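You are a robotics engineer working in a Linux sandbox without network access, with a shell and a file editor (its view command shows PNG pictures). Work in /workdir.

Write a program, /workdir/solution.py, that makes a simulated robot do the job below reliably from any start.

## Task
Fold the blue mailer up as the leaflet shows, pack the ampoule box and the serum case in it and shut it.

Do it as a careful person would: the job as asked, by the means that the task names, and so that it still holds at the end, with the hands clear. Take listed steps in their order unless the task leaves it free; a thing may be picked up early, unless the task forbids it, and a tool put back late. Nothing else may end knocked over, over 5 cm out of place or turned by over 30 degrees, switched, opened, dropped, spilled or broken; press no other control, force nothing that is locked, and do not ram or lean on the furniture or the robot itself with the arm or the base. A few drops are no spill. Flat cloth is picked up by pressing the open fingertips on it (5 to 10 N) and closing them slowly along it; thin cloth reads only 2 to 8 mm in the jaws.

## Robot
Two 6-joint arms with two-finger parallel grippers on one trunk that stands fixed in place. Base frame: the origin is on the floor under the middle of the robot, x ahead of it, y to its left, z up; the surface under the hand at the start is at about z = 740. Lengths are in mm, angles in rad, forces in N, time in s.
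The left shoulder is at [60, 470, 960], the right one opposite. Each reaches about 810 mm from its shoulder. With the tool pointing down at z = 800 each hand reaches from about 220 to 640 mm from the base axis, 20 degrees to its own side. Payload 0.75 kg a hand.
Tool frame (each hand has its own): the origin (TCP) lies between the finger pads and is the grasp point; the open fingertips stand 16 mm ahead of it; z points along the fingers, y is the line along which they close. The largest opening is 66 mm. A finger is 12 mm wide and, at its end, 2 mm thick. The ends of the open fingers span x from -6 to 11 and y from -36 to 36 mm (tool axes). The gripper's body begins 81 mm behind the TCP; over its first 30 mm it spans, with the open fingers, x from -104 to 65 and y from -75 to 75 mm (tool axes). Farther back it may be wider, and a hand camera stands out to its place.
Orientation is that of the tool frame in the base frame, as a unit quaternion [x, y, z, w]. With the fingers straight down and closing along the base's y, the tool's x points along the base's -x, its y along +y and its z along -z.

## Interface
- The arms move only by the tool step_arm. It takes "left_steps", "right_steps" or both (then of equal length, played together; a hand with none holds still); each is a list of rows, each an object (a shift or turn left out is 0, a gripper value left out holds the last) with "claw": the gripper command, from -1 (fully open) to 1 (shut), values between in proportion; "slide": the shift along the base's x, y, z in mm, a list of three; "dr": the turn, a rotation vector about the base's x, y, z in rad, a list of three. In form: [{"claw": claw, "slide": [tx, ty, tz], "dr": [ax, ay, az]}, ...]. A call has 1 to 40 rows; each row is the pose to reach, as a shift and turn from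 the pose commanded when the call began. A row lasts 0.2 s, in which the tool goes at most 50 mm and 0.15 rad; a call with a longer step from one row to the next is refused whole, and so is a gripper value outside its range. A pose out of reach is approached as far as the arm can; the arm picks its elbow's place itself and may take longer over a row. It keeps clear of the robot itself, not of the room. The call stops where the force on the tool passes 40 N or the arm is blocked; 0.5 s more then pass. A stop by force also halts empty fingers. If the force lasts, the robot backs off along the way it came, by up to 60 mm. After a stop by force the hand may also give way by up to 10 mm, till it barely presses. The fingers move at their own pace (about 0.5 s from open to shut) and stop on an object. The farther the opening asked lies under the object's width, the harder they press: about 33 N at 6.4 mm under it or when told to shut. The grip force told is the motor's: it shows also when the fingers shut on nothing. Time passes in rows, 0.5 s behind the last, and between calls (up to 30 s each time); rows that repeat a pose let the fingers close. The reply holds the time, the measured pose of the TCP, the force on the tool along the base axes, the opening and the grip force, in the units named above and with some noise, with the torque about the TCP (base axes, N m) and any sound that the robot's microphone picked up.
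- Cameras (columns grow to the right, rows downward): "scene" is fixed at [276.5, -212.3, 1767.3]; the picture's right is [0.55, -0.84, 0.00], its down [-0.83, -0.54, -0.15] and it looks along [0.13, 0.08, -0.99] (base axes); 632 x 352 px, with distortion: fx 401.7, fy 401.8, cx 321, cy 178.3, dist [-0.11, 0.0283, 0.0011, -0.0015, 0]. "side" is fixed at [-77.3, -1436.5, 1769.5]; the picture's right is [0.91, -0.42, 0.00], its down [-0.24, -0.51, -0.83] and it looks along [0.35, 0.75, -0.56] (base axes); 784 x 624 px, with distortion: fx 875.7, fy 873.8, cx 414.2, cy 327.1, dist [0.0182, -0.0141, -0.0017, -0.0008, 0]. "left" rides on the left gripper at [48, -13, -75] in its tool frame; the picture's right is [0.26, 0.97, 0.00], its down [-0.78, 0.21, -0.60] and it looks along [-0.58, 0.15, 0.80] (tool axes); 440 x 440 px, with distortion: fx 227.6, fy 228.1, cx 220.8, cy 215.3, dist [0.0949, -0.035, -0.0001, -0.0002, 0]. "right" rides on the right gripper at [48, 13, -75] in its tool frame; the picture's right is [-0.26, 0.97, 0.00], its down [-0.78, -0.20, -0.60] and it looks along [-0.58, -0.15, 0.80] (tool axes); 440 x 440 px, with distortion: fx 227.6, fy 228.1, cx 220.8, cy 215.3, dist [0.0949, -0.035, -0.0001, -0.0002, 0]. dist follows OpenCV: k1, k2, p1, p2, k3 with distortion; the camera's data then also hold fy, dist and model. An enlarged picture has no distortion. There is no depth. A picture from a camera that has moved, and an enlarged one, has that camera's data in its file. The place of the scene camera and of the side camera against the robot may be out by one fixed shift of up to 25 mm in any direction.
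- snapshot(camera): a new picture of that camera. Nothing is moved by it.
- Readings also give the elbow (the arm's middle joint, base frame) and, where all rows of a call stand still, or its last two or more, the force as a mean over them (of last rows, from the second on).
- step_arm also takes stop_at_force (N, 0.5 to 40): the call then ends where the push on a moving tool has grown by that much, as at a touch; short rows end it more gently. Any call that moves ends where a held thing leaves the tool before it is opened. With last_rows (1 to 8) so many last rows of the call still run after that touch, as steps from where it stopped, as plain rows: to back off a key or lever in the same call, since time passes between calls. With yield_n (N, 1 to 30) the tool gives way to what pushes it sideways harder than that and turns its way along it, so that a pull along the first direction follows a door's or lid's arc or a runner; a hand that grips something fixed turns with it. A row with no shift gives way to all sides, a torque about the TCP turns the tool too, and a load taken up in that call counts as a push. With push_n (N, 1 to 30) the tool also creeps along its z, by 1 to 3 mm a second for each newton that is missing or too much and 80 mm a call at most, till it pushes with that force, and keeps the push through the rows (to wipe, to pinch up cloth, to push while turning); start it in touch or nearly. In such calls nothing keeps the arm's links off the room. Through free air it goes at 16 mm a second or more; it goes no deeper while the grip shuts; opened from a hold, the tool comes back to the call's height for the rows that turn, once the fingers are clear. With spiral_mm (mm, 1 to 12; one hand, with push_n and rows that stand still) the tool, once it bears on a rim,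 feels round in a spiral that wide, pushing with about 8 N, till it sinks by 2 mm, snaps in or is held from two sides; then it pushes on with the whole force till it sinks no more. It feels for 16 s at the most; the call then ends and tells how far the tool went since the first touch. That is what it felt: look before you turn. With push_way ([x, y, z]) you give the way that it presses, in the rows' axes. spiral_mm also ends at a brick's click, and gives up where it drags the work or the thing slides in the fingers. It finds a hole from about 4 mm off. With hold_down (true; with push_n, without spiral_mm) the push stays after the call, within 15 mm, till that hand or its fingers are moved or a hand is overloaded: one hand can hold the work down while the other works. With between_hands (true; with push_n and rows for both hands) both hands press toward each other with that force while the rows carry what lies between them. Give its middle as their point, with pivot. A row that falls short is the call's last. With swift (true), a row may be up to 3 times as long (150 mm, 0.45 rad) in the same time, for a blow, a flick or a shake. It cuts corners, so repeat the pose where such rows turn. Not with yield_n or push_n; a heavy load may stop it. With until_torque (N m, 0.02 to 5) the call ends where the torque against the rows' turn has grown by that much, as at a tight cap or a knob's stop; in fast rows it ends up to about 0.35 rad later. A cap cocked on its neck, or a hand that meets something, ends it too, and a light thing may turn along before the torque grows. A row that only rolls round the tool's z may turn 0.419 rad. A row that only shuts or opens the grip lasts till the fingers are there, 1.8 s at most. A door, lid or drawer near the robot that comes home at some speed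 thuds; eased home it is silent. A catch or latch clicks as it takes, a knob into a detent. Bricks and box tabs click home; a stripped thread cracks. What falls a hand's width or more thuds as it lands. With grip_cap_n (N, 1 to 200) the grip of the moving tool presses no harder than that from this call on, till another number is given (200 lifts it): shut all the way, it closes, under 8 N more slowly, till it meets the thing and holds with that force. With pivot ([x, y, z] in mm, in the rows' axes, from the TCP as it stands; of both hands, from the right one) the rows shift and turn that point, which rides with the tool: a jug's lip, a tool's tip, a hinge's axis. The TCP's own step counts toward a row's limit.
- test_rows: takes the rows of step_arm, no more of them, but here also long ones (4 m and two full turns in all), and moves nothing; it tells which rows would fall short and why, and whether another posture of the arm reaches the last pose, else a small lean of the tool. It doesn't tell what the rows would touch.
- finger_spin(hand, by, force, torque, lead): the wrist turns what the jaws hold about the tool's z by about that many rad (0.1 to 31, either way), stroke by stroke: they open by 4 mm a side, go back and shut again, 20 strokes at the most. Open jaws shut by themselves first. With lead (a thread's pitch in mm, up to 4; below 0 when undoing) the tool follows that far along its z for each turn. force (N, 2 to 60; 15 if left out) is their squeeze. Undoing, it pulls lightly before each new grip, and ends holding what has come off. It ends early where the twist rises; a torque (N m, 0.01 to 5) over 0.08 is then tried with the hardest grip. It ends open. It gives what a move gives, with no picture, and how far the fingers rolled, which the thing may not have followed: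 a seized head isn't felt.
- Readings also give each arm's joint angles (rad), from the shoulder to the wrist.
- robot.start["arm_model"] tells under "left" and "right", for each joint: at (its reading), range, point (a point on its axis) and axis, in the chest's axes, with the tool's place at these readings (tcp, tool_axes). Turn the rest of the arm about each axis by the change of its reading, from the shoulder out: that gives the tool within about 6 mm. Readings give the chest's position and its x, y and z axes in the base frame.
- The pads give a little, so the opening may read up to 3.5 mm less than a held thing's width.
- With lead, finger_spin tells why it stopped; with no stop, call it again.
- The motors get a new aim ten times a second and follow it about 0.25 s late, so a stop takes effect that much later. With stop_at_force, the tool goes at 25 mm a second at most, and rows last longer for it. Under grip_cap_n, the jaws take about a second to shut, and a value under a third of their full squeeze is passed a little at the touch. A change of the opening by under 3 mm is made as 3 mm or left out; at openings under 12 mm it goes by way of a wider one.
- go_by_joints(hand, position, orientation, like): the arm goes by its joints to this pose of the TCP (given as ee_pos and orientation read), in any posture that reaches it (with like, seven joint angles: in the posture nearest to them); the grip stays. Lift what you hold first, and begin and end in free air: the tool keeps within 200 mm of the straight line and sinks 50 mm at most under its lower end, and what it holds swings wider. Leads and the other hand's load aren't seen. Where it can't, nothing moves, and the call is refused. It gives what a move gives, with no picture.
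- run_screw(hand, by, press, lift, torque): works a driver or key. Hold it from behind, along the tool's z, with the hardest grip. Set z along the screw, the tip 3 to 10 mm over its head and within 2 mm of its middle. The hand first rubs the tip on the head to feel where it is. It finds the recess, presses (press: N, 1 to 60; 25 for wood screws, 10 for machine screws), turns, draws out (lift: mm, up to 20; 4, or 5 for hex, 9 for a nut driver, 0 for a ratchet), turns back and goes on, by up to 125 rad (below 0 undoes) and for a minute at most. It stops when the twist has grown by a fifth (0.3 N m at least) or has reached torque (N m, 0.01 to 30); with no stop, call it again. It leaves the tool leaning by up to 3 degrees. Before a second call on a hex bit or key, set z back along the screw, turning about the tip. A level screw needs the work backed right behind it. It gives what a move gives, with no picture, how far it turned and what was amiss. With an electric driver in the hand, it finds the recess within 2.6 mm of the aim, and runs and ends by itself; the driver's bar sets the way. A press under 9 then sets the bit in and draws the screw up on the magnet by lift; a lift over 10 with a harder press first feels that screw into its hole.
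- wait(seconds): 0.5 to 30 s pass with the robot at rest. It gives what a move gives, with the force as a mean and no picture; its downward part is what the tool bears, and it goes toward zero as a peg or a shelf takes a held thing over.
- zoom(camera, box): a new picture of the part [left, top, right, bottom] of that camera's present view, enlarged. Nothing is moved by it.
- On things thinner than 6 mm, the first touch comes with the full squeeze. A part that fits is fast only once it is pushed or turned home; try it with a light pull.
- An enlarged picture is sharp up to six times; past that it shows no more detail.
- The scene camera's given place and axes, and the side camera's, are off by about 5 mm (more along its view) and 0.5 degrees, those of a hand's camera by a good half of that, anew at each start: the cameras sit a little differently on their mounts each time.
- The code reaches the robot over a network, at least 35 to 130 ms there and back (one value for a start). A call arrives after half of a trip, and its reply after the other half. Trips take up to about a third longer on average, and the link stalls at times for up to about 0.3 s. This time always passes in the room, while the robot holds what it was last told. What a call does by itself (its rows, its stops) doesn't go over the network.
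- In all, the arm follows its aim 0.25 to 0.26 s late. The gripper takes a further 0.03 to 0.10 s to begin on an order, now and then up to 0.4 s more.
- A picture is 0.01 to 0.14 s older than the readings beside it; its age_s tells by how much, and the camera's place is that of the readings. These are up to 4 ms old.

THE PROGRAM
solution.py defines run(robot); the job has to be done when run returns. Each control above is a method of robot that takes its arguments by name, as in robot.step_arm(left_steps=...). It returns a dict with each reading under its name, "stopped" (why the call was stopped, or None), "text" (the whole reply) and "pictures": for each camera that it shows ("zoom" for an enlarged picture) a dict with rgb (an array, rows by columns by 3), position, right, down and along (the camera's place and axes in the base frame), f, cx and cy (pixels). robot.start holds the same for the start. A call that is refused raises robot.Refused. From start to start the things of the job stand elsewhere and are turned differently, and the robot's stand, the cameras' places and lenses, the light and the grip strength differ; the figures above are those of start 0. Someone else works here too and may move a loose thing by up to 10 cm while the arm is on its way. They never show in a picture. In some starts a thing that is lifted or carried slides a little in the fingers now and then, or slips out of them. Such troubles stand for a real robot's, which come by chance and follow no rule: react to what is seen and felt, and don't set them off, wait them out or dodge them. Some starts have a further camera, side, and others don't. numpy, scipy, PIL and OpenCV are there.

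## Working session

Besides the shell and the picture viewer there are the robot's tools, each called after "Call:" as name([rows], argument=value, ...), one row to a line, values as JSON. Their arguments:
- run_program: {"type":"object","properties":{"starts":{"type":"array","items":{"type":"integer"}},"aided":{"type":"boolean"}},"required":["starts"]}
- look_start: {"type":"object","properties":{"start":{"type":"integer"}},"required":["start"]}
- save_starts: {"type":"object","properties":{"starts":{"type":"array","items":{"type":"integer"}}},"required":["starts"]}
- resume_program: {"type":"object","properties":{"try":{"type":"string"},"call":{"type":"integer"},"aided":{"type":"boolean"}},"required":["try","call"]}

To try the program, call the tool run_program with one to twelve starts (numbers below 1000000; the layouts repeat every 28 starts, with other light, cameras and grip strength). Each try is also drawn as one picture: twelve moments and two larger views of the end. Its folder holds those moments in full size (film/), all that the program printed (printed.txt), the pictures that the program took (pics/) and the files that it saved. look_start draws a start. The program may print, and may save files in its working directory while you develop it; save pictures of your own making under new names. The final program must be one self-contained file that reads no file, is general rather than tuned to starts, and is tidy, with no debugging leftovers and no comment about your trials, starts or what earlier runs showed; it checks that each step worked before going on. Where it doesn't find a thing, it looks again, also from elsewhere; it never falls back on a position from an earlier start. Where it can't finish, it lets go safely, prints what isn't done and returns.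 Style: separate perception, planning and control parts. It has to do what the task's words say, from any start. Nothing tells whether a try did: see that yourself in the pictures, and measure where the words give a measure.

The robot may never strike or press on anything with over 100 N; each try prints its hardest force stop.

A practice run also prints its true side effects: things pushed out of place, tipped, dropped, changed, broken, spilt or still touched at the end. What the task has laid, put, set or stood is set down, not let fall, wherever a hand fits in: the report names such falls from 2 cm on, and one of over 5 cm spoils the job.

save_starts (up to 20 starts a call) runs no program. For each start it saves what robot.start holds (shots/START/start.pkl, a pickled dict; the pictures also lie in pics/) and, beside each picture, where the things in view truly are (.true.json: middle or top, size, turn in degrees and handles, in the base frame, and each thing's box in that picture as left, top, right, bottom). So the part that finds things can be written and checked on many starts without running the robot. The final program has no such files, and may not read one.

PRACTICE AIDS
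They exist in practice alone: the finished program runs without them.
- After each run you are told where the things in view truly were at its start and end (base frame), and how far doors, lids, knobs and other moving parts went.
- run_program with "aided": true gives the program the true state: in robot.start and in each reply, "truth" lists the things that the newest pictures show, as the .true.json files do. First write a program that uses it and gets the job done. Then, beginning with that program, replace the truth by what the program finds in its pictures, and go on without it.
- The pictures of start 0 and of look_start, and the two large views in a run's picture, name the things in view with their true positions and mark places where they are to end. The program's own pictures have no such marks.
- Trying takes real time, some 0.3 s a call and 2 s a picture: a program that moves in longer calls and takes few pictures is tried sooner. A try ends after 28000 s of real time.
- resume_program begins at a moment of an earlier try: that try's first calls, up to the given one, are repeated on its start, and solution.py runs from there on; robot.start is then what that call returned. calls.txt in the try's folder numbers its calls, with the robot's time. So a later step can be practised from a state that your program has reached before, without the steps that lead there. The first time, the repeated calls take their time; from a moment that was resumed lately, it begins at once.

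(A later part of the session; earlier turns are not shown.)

```bash
cd /workdir; ls dev; wc -l dev/*.py
```

```text
base.py
dbg.py
dry.py
e1.py
e10.py
e11.py
e12.py
e13.py
e14.py
e15.py
e16.py
e17.py
e18.py
e19.py
e2.py
e20.py
e21.py
e22.py
e23.py
e24.py
e25.py
e26.py
e3.py
e4.py
e5.py
e6.py
e7.py
e8.py
e9.py
job.py
last.sh
lib1.py
mk.py
mk.sh
model.py
off.py
parts.txt
plan.py
rig.py
see.py
t1.py
t2.py
t3.py
t4.py
t5.py
   145 dev/base.py
   152 dev/dbg.py
    39 dev/dry.py
    24 dev/e1.py
    20 dev/e10.py
    24 dev/e11.py
    17 dev/e12.py
    20 dev/e13.py
    18 dev/e14.py
     8 dev/e15.py
    17 dev/e16.py
    18 dev/e17.py
    20 dev/e18.py
    22 dev/e19.py
    31 dev/e2.py
    25 dev/e20.py
    14 dev/e21.py
    22 dev/e22.py
    27 dev/e23.py
    32 dev/e24.py
    25 dev/e25.py
     5 dev/e26.py
    27 dev/e3.py
    24 dev/e4.py
    27 dev/e5.py
    41 dev/e6.py
    12 dev/e7.py
    37 dev/e8.py
    37 dev/e9.py
   128 dev/job.py
   115 dev/lib1.py
    13 dev/mk.py
   107 dev/model.py
    22 dev/off.py
    56 dev/plan.py
   129 dev/rig.py
   183 dev/see.py
    11 dev/t1.py
    12 dev/t2.py
    37 dev/t3.py
    17 dev/t4.py
    16 dev/t5.py
  1776 total
```

```bash
cd /workdir/dev; cat base.py model.py
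```

```text
import itertools
import math
import numpy as np
import cv2
from scipy.spatial.transform import Rotation as Rot
from scipy.optimize import least_squares

HANDS = ('left', 'right')
SIDE = {'left': 1.0, 'right': -1.0}
UP = np.array([0.0, 0.0, 1.0])
DOWN_R = np.diag([-1.0, 1.0, -1.0])
rad, deg = math.radians, math.degrees


def unit(v):
    v = np.asarray(v, float)
    return v / np.linalg.norm(v)


def spin(vector):
    return cv2.Rodrigues(np.array(vector, float))[0]


def rot(axis, angle):
    return spin(unit(axis) * angle)


def rotvec(R):
    return Rot.from_matrix(R).as_rotvec()


def frame(R=None, p=None):
    T = np.eye(4)
    if R is not None:
        T[:3, :3] = R
    if p is not None:
        T[:3, 3] = p
    return T


def inv(T):
    return frame(T[:3, :3].T, -T[:3, :3].T @ T[:3, 3])


def apply(T, pts):
    return np.asarray(pts, float) @ T[:3, :3].T + T[:3, 3]


def shifted(T, d):
    return frame(T[:3, :3], T[:3, 3] + np.asarray(d, float))


def turn_about(point, axis, angle):
    R = rot(axis, angle)
    point = np.asarray(point, float)
    return frame(R, point - R @ point)


def nudge(x):
    return frame(spin(x[3:6]), x[:3])


def blend(A, B, t):
    R = spin(rotvec(B[:3, :3] @ A[:3, :3].T) * t) @ A[:3, :3]
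    return frame(R, A[:3, 3] + t * (B[:3, 3] - A[:3, 3]))


def gap(A, B):
    return np.linalg.norm(A[:3, 3] - B[:3, 3]), np.linalg.norm(rotvec(A[:3, :3] @ B[:3, :3].T))


def axes(z, y):
    """Tool rotation with the fingers along z, closing as nearly as possible along y."""
    z = unit(z)
    x = unit(np.cross(y, z))
    return np.column_stack([x, np.cross(z, x), z])


def wrap(a):
    return (a + math.pi) % (2 * math.pi) - math.pi


class Kinematics:
    """Closed-form model of one arm: yaw, two pitches and a spherical wrist."""
    LOW = np.array([-3.054, -1.815, 0.035, -3.054, -1.832, -3.054])
    HIGH = np.array([3.054, 1.221, 3.106, 3.054, 2.199, 3.054])
    TO_TOOL = np.array([[0.0, 0, 1], [0, 1, 0], [-1, 0, 0]])

    def __init__(self, hand, shoulder=None):
        self.sign = np.array([-SIDE[hand], 1, 1, -SIDE[hand], 1, -SIDE[hand]])
        self.shoulder = np.array([60.0, 470.0 * SIDE[hand], 960.0]) if shoulder is None else np.array(shoulder)
        self.upper, self.bend, self.fore, self.tool = math.hypot(60, 300), math.atan2(60, 300), 300.0, 199.7

    def links(self, q):
        a = q * self.sign
        R1 = rot(UP, a[0])
        elbow = self.shoulder + R1 @ rot([0, 1, 0], a[1] + self.bend) @ [0, 0, self.upper]
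        R3 = R1 @ rot([0, 1, 0], a[1] + a[2] - math.pi / 2)
        wrist = elbow + R3[:, 0] * self.fore
        R = R3 @ rot([1, 0, 0], a[3]) @ rot([0, 1, 0], a[4]) @ rot([1, 0, 0], a[5]) @ self.TO_TOOL
        return elbow, wrist, frame(R, wrist + R[:, 2] * self.tool)

    def forward(self, q):
        return self.links(q)[2]

    def solutions(self, T):
        w = T[:3, 3] - T[:3, 2] * self.tool - self.shoulder
        r, d = math.hypot(w[0], w[1]), np.linalg.norm(w)
        if d >= self.upper + self.fore - 0.5 or d < 60:
            return []
        lift = math.acos((self.upper ** 2 + d * d - self.fore ** 2) / (2 * self.upper * d))
        knee = math.acos((self.upper ** 2 + self.fore ** 2 - d * d) / (2 * self.upper * self.fore))
        a0 = math.atan2(w[1], w[0])
        a1 = math.atan2(r, w[2]) - lift - self.bend
        a2 = math.pi - knee + self.bend
        M = (rot(UP, a0) @ rot([0, 1, 0], a1 + a2 - math.pi / 2)).T @ T[:3, :3] @ self.TO_TOOL.T
        out = []
        for s in (1, -1):
            a4 = s * math.acos(np.clip(M[0, 0], -1, 1))
            a3 = math.atan2(s * M[1, 0], -s * M[2, 0])
            a5 = math.atan2(s * M[0, 1], s * M[0, 2])
            out.append(np.array([a0, a1, a2, a3, a4, a5]) * self.sign)
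        return out

    def torques(self, q, force):
        """Joint torques (N m) that make the fingertips exert the force."""
        tips = np.array([apply(self.forward(q + d), [0, 0, 16]) for d in np.vstack([np.zeros(6), np.eye(6) * 1e-4])])
        return (tips[1:] - tips[0]) @ force * 10

    def margin(self, q):
        return float(np.min(np.minimum(q - self.LOW, self.HIGH - q)))

    def follow(self, q, poses):
        """Joint path along the poses from q; None where it leaves the reach or jumps."""
        out = []
        for T in poses:
            found = [q + wrap(s - q) for s in self.solutions(T)]
            if not found:
                return None
            q = min(found, key=lambda s: np.abs(s - q).sum())
            out.append(q)
        return np.array(out)


ARMS = {h: Kinematics(h) for h in HANDS}


TABLE_Z = 740.0
BOARD = 3.0
BLUE, CUT, CLEAR = 0, 1, 2


class Panel:
    """One stiff panel of the blank, in the flat blank's frame: X to the right, Y towards the lid, Z up."""

    def __init__(self, parent, hinge, outward, outline, holes=()):
        self.parent, self.outward = parent, np.array([*outward, 0.0])
        self.hinge = np.array([*hinge, BOARD / 2])
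        self.axis = np.cross(self.outward, UP)
        self.rings = [np.array(r, float) for r in (outline, *holes)]
        self.corner = self.rings[0].min(0) - 2
        self.mask = np.zeros((np.ptp(self.rings[0], axis=0)[::-1] * 4 + 16).astype(int), np.uint8)
        for k, ring in enumerate(self.rings):
            cv2.fillPoly(self.mask, [np.round(((ring - self.corner) * 4 - 0.5) * 16).astype(np.int32)], int(k == 0), shift=4)
        self.away = cv2.distanceTransform(1 - self.mask, cv2.DIST_L2, 5) / 4
        points, tangents = [], []
        for ring in self.rings:
            for a, b in zip(ring, np.roll(ring, -1, 0)):
                n = int(np.linalg.norm(b - a) / 4)
                for t in (np.arange(n) + 0.5) / max(n, 1):
                    for z in (0.0, BOARD):
                        points.append([*(a + t * (b - a)), z])
                        tangents.append([*unit(b - a), 0.0])
        self.points, self.tangents = np.array(points), np.array(tangents)

    def covers(self, xy):
        i = np.clip(((xy - self.corner) * 4), 0, np.array(self.mask.shape[::-1]) - 1).astype(int)
        return self.mask[i[:, 1], i[:, 0]] > 0

    def distance(self, pts):
        at = (pts[:, :2] - self.corner) * 4
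        i = np.clip(at, 0, np.array(self.mask.shape[::-1]) - 1).astype(int)
        aside = self.away[i[:, 1], i[:, 0]] + np.maximum(np.linalg.norm(at - i, axis=1) - 1.5, 0) / 4
        return np.hypot(aside, np.maximum(np.abs(pts[:, 2] - BOARD / 2) - BOARD / 2, 0))


def build_blank():
    def both(half):
        return half + [(-x, y) for x, y in half[::-1]]

    def flip(points, sx, sy=1):
        return [(sx * x, sy * y) for x, y in points]

    slot = [(85.1, 18.7), (89.6, 18.7), (89.6, 43.6), (85.1, 43.6)]
    ear = [(90, 62.6), (143, 62.9), (145.9, 65.9), (145.9, 102.6), (121.5, 116.6), (90, 118.7)]
    wing = [(82, 123.6), (90.2, 124.7), (101.1, 131.2), (112, 141.6), (123.5, 156), (134.8, 172.7), (134.8, 211), (82, 229.9)]
    tab = [(221.6, 18.9), (224.8, 21.5), (224.8, 40.7), (221.6, 43.3)]
    panels = {
        'base': Panel(None, (0, 0), (1, 0), both([(93.2, -59.0), (93.2, 59.0)]), [flip(slot, a, b) for a in (1, -1) for b in (1, -1)]),
        'front': Panel('base', (0, -59.0), (0, -1), both([(91.3, -59.0), (91.3, -120.9), (11, -120.9), (9.5, -115.4), (5.5, -111.4), (0.1, -110)])),
        'back': Panel('base', (0, 59.0), (0, 1), both([(91.3, 59.0), (91.3, 121.1)])),
        'lid': Panel('back', (0, 120.0), (0, 1), both([(83.3, 120.0), (83.3, 236.2)])),
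        'tuck': Panel('lid', (0, 234.9), (0, 1), both([(78, 234.9), (77.9, 267.2), (76.5, 276.1), (71.6, 284.1), (63.8, 289.3), (55, 291)]))}
    for hand in HANDS:
        s = -SIDE[hand]
        panels[hand + ' front ear'] = Panel('front', (s * 89.8, 0), (s, 0), flip(ear, s, -1))
        panels[hand + ' back ear'] = Panel('back', (s * 89.8, 0), (s, 0), flip(ear, s))
        panels[hand + ' wing'] = Panel('lid', (s * 81.6, 0), (s, 0), flip(wing, s))
        panels[hand + ' outer'] = Panel('base', (s * 93.2, 0), (s, 0), flip([(93.2, -60.7), (156.1, -60.7), (156.1, 60.7), (93.2, 60.7)], s))
        panels[hand + ' top'] = Panel(hand + ' outer', (s * 154.4, 0), (s, 0), flip([(154.4, -56.6), (161.1, -56.6), (161.1, 56.6), (154.4, 56.6)], s))
        panels[hand + ' inner'] = Panel(hand + ' top', (s * 161.1, 0), (s, 0),
                                        flip([(161.1, -56.5), (221.6, -53.5)] + flip(tab, 1, -1)[::-1] + tab + [(221.6, 53.5), (161.1, 56.5)], s))
    return panels


PANELS = build_blank()
NAMES = list(PANELS)
EDGE_PANEL = np.concatenate([[i] * len(p.points) for i, p in enumerate(PANELS.values())])
EDGE_POINT = np.vstack([p.points for p in PANELS.values()])
EDGE_TANGENT = np.vstack([p.tangents for p in PANELS.values()])


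class Mailer:
    """Where the mailer lies (T) and how far each crease is folded (degrees, 0 is flat)."""

    def __init__(self, T, angles=None):
        self.T = T
        self.angles = dict(angles or {n: 0.0 for n in PANELS})

    def folded(self, changes):
        return Mailer(self.T, {**self.angles, **changes})

    def moved(self, x):
        return Mailer(self.T @ nudge([x[0], x[1], 0, 0, 0, x[2]]), self.angles)

    def frames(self):
        out = {}
        for name, p in PANELS.items():
            out[name] = self.T if p.parent is None else out[p.parent] @ turn_about(p.hinge, p.axis, rad(self.angles[name]))
        return out

    def cast(self, eye, rays):
        """What each ray from the eye meets first (BLUE, CUT or CLEAR), and at what multiple of its length."""
        kind, depth = np.full(len(rays), CLEAR), np.full(len(rays), np.inf)
        for name, T in self.frames().items():
            o, d = apply(inv(T), eye), rays @ T[:3, :3]
            dz = np.where(np.abs(d[:, 2]) < 1e-6, 1e-6, d[:, 2])
            for k, z in enumerate(np.linspace(BOARD, 0, 4)[::1 if o[2] > BOARD / 2 else -1]):
                t = (z - o[2]) / dz
                hit = (t > 0) & (t < depth) & PANELS[name].covers(o[:2] + d[:, :2] * t[:, None])
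                kind[hit], depth[hit] = (CUT if k else BLUE), t[hit]
        return kind, depth
```

```bash
cd /workdir/dev; cat plan.py rig.py
```

```text
def shell(near, far, pitch=11.0):
    """Points on the sides and ends of a tapered block between two rectangles (x0, x1, y0, y1, z)."""
    near, far, out = np.array(near, float), np.array(far, float), []
    layers = math.ceil(abs(near[4] - far[4]) / pitch) + 1
    for k, t in enumerate(np.linspace(0, 1, layers)):
        x0, x1, y0, y1, z = near + t * (far - near)
        xs, ys = (np.linspace(a, b, math.ceil(abs(b - a) / pitch) + 1) for a, b in ((x0, x1), (y0, y1)))
        out += [(x, y, z) for x in xs for y in ys if k in (0, layers - 1) or x in (x0, x1) or y in (y0, y1)]
    return np.array(out)


FINGER = np.vstack([shell((-3, 8, 0, 2, 16), (-23, 25, 5, 26, -32), 7.0), shell((-26, 27, 6, 26, -39), (-31, 31, 7, 26, -52)), shell((-31, 31, 7, 26, -62), (-25, 25, 7, 26, -80))])
BODY = np.vstack([shell((-25, 25, -75, 75, -81), (-25, 25, -75, 75, -111)), shell((-104, -25, -25, 25, -81), (-104, -25, -25, 25, -135)),
                  shell((25, 65, -25, 25, -72), (25, 65, -25, 25, -100)), shell((-35, 35, -35, 35, -111), (-35, 35, -35, 35, -220), 16.0)])


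def hull(opening):
    finger = FINGER + [0, opening / 2, 0]
    return np.vstack([finger, finger * [1, -1, 1], BODY])


def posture(h, T, near):
    """The joint angles for a pose that lie nearest to the given ones, or None."""
    found = [q for q in ARMS[h].solutions(T) if ARMS[h].margin(q) > 0.08]
    return min(found, key=lambda q: np.abs(q - near).sum() + 4 * (q[4] < 0)) if found else None


def ease(h, poses, near):
    """How freely the arm follows the poses: 1 or more where it stays clear of its full stretch, joint limits and straight wrist."""
    arm, first = ARMS[h], posture(h, poses[0], near)
    path = None if first is None else arm.follow(first, poses)
    if path is None:
        return -1.0
    return min(min((arm.upper + arm.fore - np.linalg.norm(arm.links(q)[1] - arm.shoulder)) / 20, arm.margin(q) / 0.15, abs(q[4]) / 0.4) for q in path)


def joint_line(a, b, step=0.07):
    n = max(1, math.ceil(np.max(np.abs(b - a) * [1, 1, 1, 0.6, 0.6, 0.55]) / step))
    return a + (b - a) * (np.arange(1, n + 1) / n)[:, None]


def survey_postures(h, mailer, start, count=8):
    """Postures, as unlike each other as may be, in which the hand's camera looks at the flat blank."""
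    arm, found = ARMS[h], []
    for X, Y, heading, tilt, roll in itertools.product((20, 130), (-20, 70), range(0, 360, 60), (10, 40), range(0, 360, 45)):
        R = rot(UP, rad(heading)) @ rot([0, 1, 0], rad(tilt)) @ DOWN_R @ rot(UP, rad(roll))
        along = R @ [-0.58, 0.15 * SIDE[h], 0.8]
        T = frame(R, apply(mailer.T, [-SIDE[h] * X, Y, 0]) + along / along[2] * 190 - R @ [48, -13 * SIDE[h], -75])
        if along[2] < -0.78 and T[2, 3] > TABLE_Z + 90 and 290 < T[0, 3] < 500:
            found += [q for q in arm.solutions(T) if arm.margin(q) > 0.2 and q[4] > 0.45 and abs(q[3]) < 1.3 and abs(q[5]) < 2.4]
    found, chosen = np.array(found), [start]
    for _ in range(count):
        chosen.append(found[np.argmax(np.min([np.linalg.norm((found - q) * [2, 1, 1, 1.5, 1.5, 0.6], axis=1) for q in chosen], axis=0))])
    return sorted(chosen[1:], key=lambda q: q[5] * np.sign(chosen[1][5] - start[5]))


class Unreachable(Exception):
    pass


def line(A, B, step=30.0, turn=0.12):
    d, a = gap(A, B)
    n = max(1, math.ceil(d / step), math.ceil(a / turn))
    return [blend(A, B, (i + 1) / n) for i in range(n)]


def polyline(A, poses, step=30.0, turn=0.12):
    out = []
    for B in poses:
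        out += line(A, B, step, turn)
        A = B
    return out


class Rig:
    """Both arms, moved in true coordinates.  aim: joint readings wanted; cmd: pose commanded, which leads the aim by sag and friction."""
    FRICTION = np.array([2.5, 18.0, 9.0, 4.0, 4.0, 4.0]) / 1000
    STIFFNESS = np.array([130.0, 250.0, 300.0, 50.0, 80.0, 10.0])
    SAG = np.array([0.0, -22.0, -3.0, 0.0, 0.0, 0.0]) / 1000

    def __init__(self, robot):
        self.robot = robot
        self.now = robot.start
        self.sight = Sight()
        self.cmd = {h: self.read_pose(h) for h in HANDS}
        self.aim = {h: self.read_joints(h) for h in HANDS}
        self.bias = {h: self.SAG.copy() for h in HANDS}
        self.way = {h: np.zeros(6) for h in HANDS}
        self.grey = {}

    def read_pose(self, h):
        return frame(Rot.from_quat(self.now[h + '_orientation']).as_matrix(), self.now[h + '_ee_pos'])

    def read_joints(self, h):
        return np.delete(np.array(self.now[h + '_joint angles']), 2)

    def joints(self, h):
        return self.aim[h] + self.sight.offset[h]

    def pose(self, h):
        return ARMS[h].forward(self.read_joints(h) + self.sight.offset[h])

    def target(self, h):
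        return ARMS[h].forward(self.joints(h))

    def force(self, h):
        return np.array(self.now.get(h + '_mean force', self.now[h + '_wrist_force']))

    def joint_rows(self, h, path, claw=None):
        """Rows (readings aimed at, friction state, pose to command, claw) that take the arm along a path of true joint angles."""
        out, last, way = [], self.aim[h], self.way[h]
        for i, q in enumerate(path - self.sight.offset[h]):
            way = np.clip(way + (q - last) / 0.002, -1, 1)
            out.append((q, way, ARMS[h].forward(q + self.bias[h] + way * self.FRICTION), claw[i] if isinstance(claw, list) else claw))
            last = q
        return out

    def rows(self, h, poses, claw=None, push=None):
        """Rows along the poses; push is the force (one, or one for each pose) that the fingertips are to exert there."""
        path = ARMS[h].follow(self.joints(h), poses)
        if path is None or min(ARMS[h].margin(q) for q in path) < 0.01:
            raise Unreachable('%s hand' % h)
        if push is not None:
            path = path + [ARMS[h].torques(q, F) / self.STIFFNESS for q, F in zip(path, np.broadcast_to(push, (len(path), 3)))]
        return self.joint_rows(h, path, claw)

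    def play(self, plans, **opts):
        n = max(len(p) for p in plans.values())
        plans = {h: p + [p[-1]] * (n - len(p)) for h, p in plans.items()}
        last, fine = dict(self.cmd), {h: [] for h in plans}
        for i in range(n):
            parts = max(len(line(last[h], p[i][2], 49.0, 0.148)) for h, p in plans.items())
            for h, p in plans.items():
                fine[h] += [(p[i][0], p[i][1], blend(last[h], p[i][2], (k + 1) / parts), p[i][3]) for k in range(parts)]
                last[h] = p[i][2]
        for i in range(0, len(next(iter(fine.values()))), 40):
            args = {}
            for h, p in fine.items():
                args[h + '_steps'] = [dict(slide=(T[:3, 3] - self.cmd[h][:3, 3]).tolist(), dr=rotvec(T[:3, :3] @ self.cmd[h][:3, :3].T).tolist(), **({} if claw is None else {'claw': float(claw)})) for _, _, T, claw in p[i:i + 40]]
            self.now = self.robot.step_arm(**args, **opts)
            for h, p in fine.items():
                self.aim[h], self.way[h], self.cmd[h], _ = p[i:i + 40][-1]
            if self.now['stopped']:
                for h in fine:
                    self.aim[h], self.cmd[h] = self.read_joints(h), self.read_pose(h)
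                return self.now['stopped']

    def plan(self, h, poses, step=30.0, turn=0.12, claw=None):
        return self.rows(h, polyline(self.target(h), poses if isinstance(poses, list) else [poses], step, turn), claw)

    def move(self, h, poses, step=30.0, turn=0.12, claw=None, hold=0, **opts):
        p = self.plan(h, poses, step, turn, claw)
        return self.play({h: p + [p[-1]] * hold}, **opts)

    def learn(self, h, gain=0.7):
        """After a move through free air: take what is left of the joint error into the bias."""
        self.bias[h] = np.clip(self.bias[h] + gain * (self.aim[h] - self.read_joints(h)), -0.06, 0.06)

    def jump(self, h, q):
        """Goes by the joints to the true joint angles q."""
        q = q - self.sight.offset[h]
        T = ARMS[h].forward(q)
        self.now = self.robot.go_by_joints(hand=h, position=T[:3, 3].tolist(), orientation=Rot.from_matrix(T[:3, :3]).as_quat().tolist(),
                                           like=np.insert(q, 2, 0.0).tolist())
        self.cmd[h], self.aim[h] = T, self.read_joints(h)

    def view(self, name, around=None):
        """A new picture; for the scene camera, enlarged around the given points."""
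        if around is None:
            cam = Camera(self.robot.snapshot(camera=name)['pictures'][name])
        else:
            cam = self.zoom(name, around)
        if name not in self.grey:
            self.grey[name] = table_colour(cam)
        return View(name, cam, self.grey[name], self.read_joints(name) if name in HANDS else None)

    def zoom(self, name, pts):
        cam = self.fixed[name]
        px = cam.project(pts)
        H, W = cam.rgb.shape[:2]
        lo, hi = px.min(0), px.max(0)
        box = [int(max(0, lo[0])), int(max(0, lo[1])), int(min(W, hi[0] + 1)), int(min(H, hi[1] + 1))]
        return Camera(self.robot.zoom(camera=name, box=box)['pictures']['zoom'])
```

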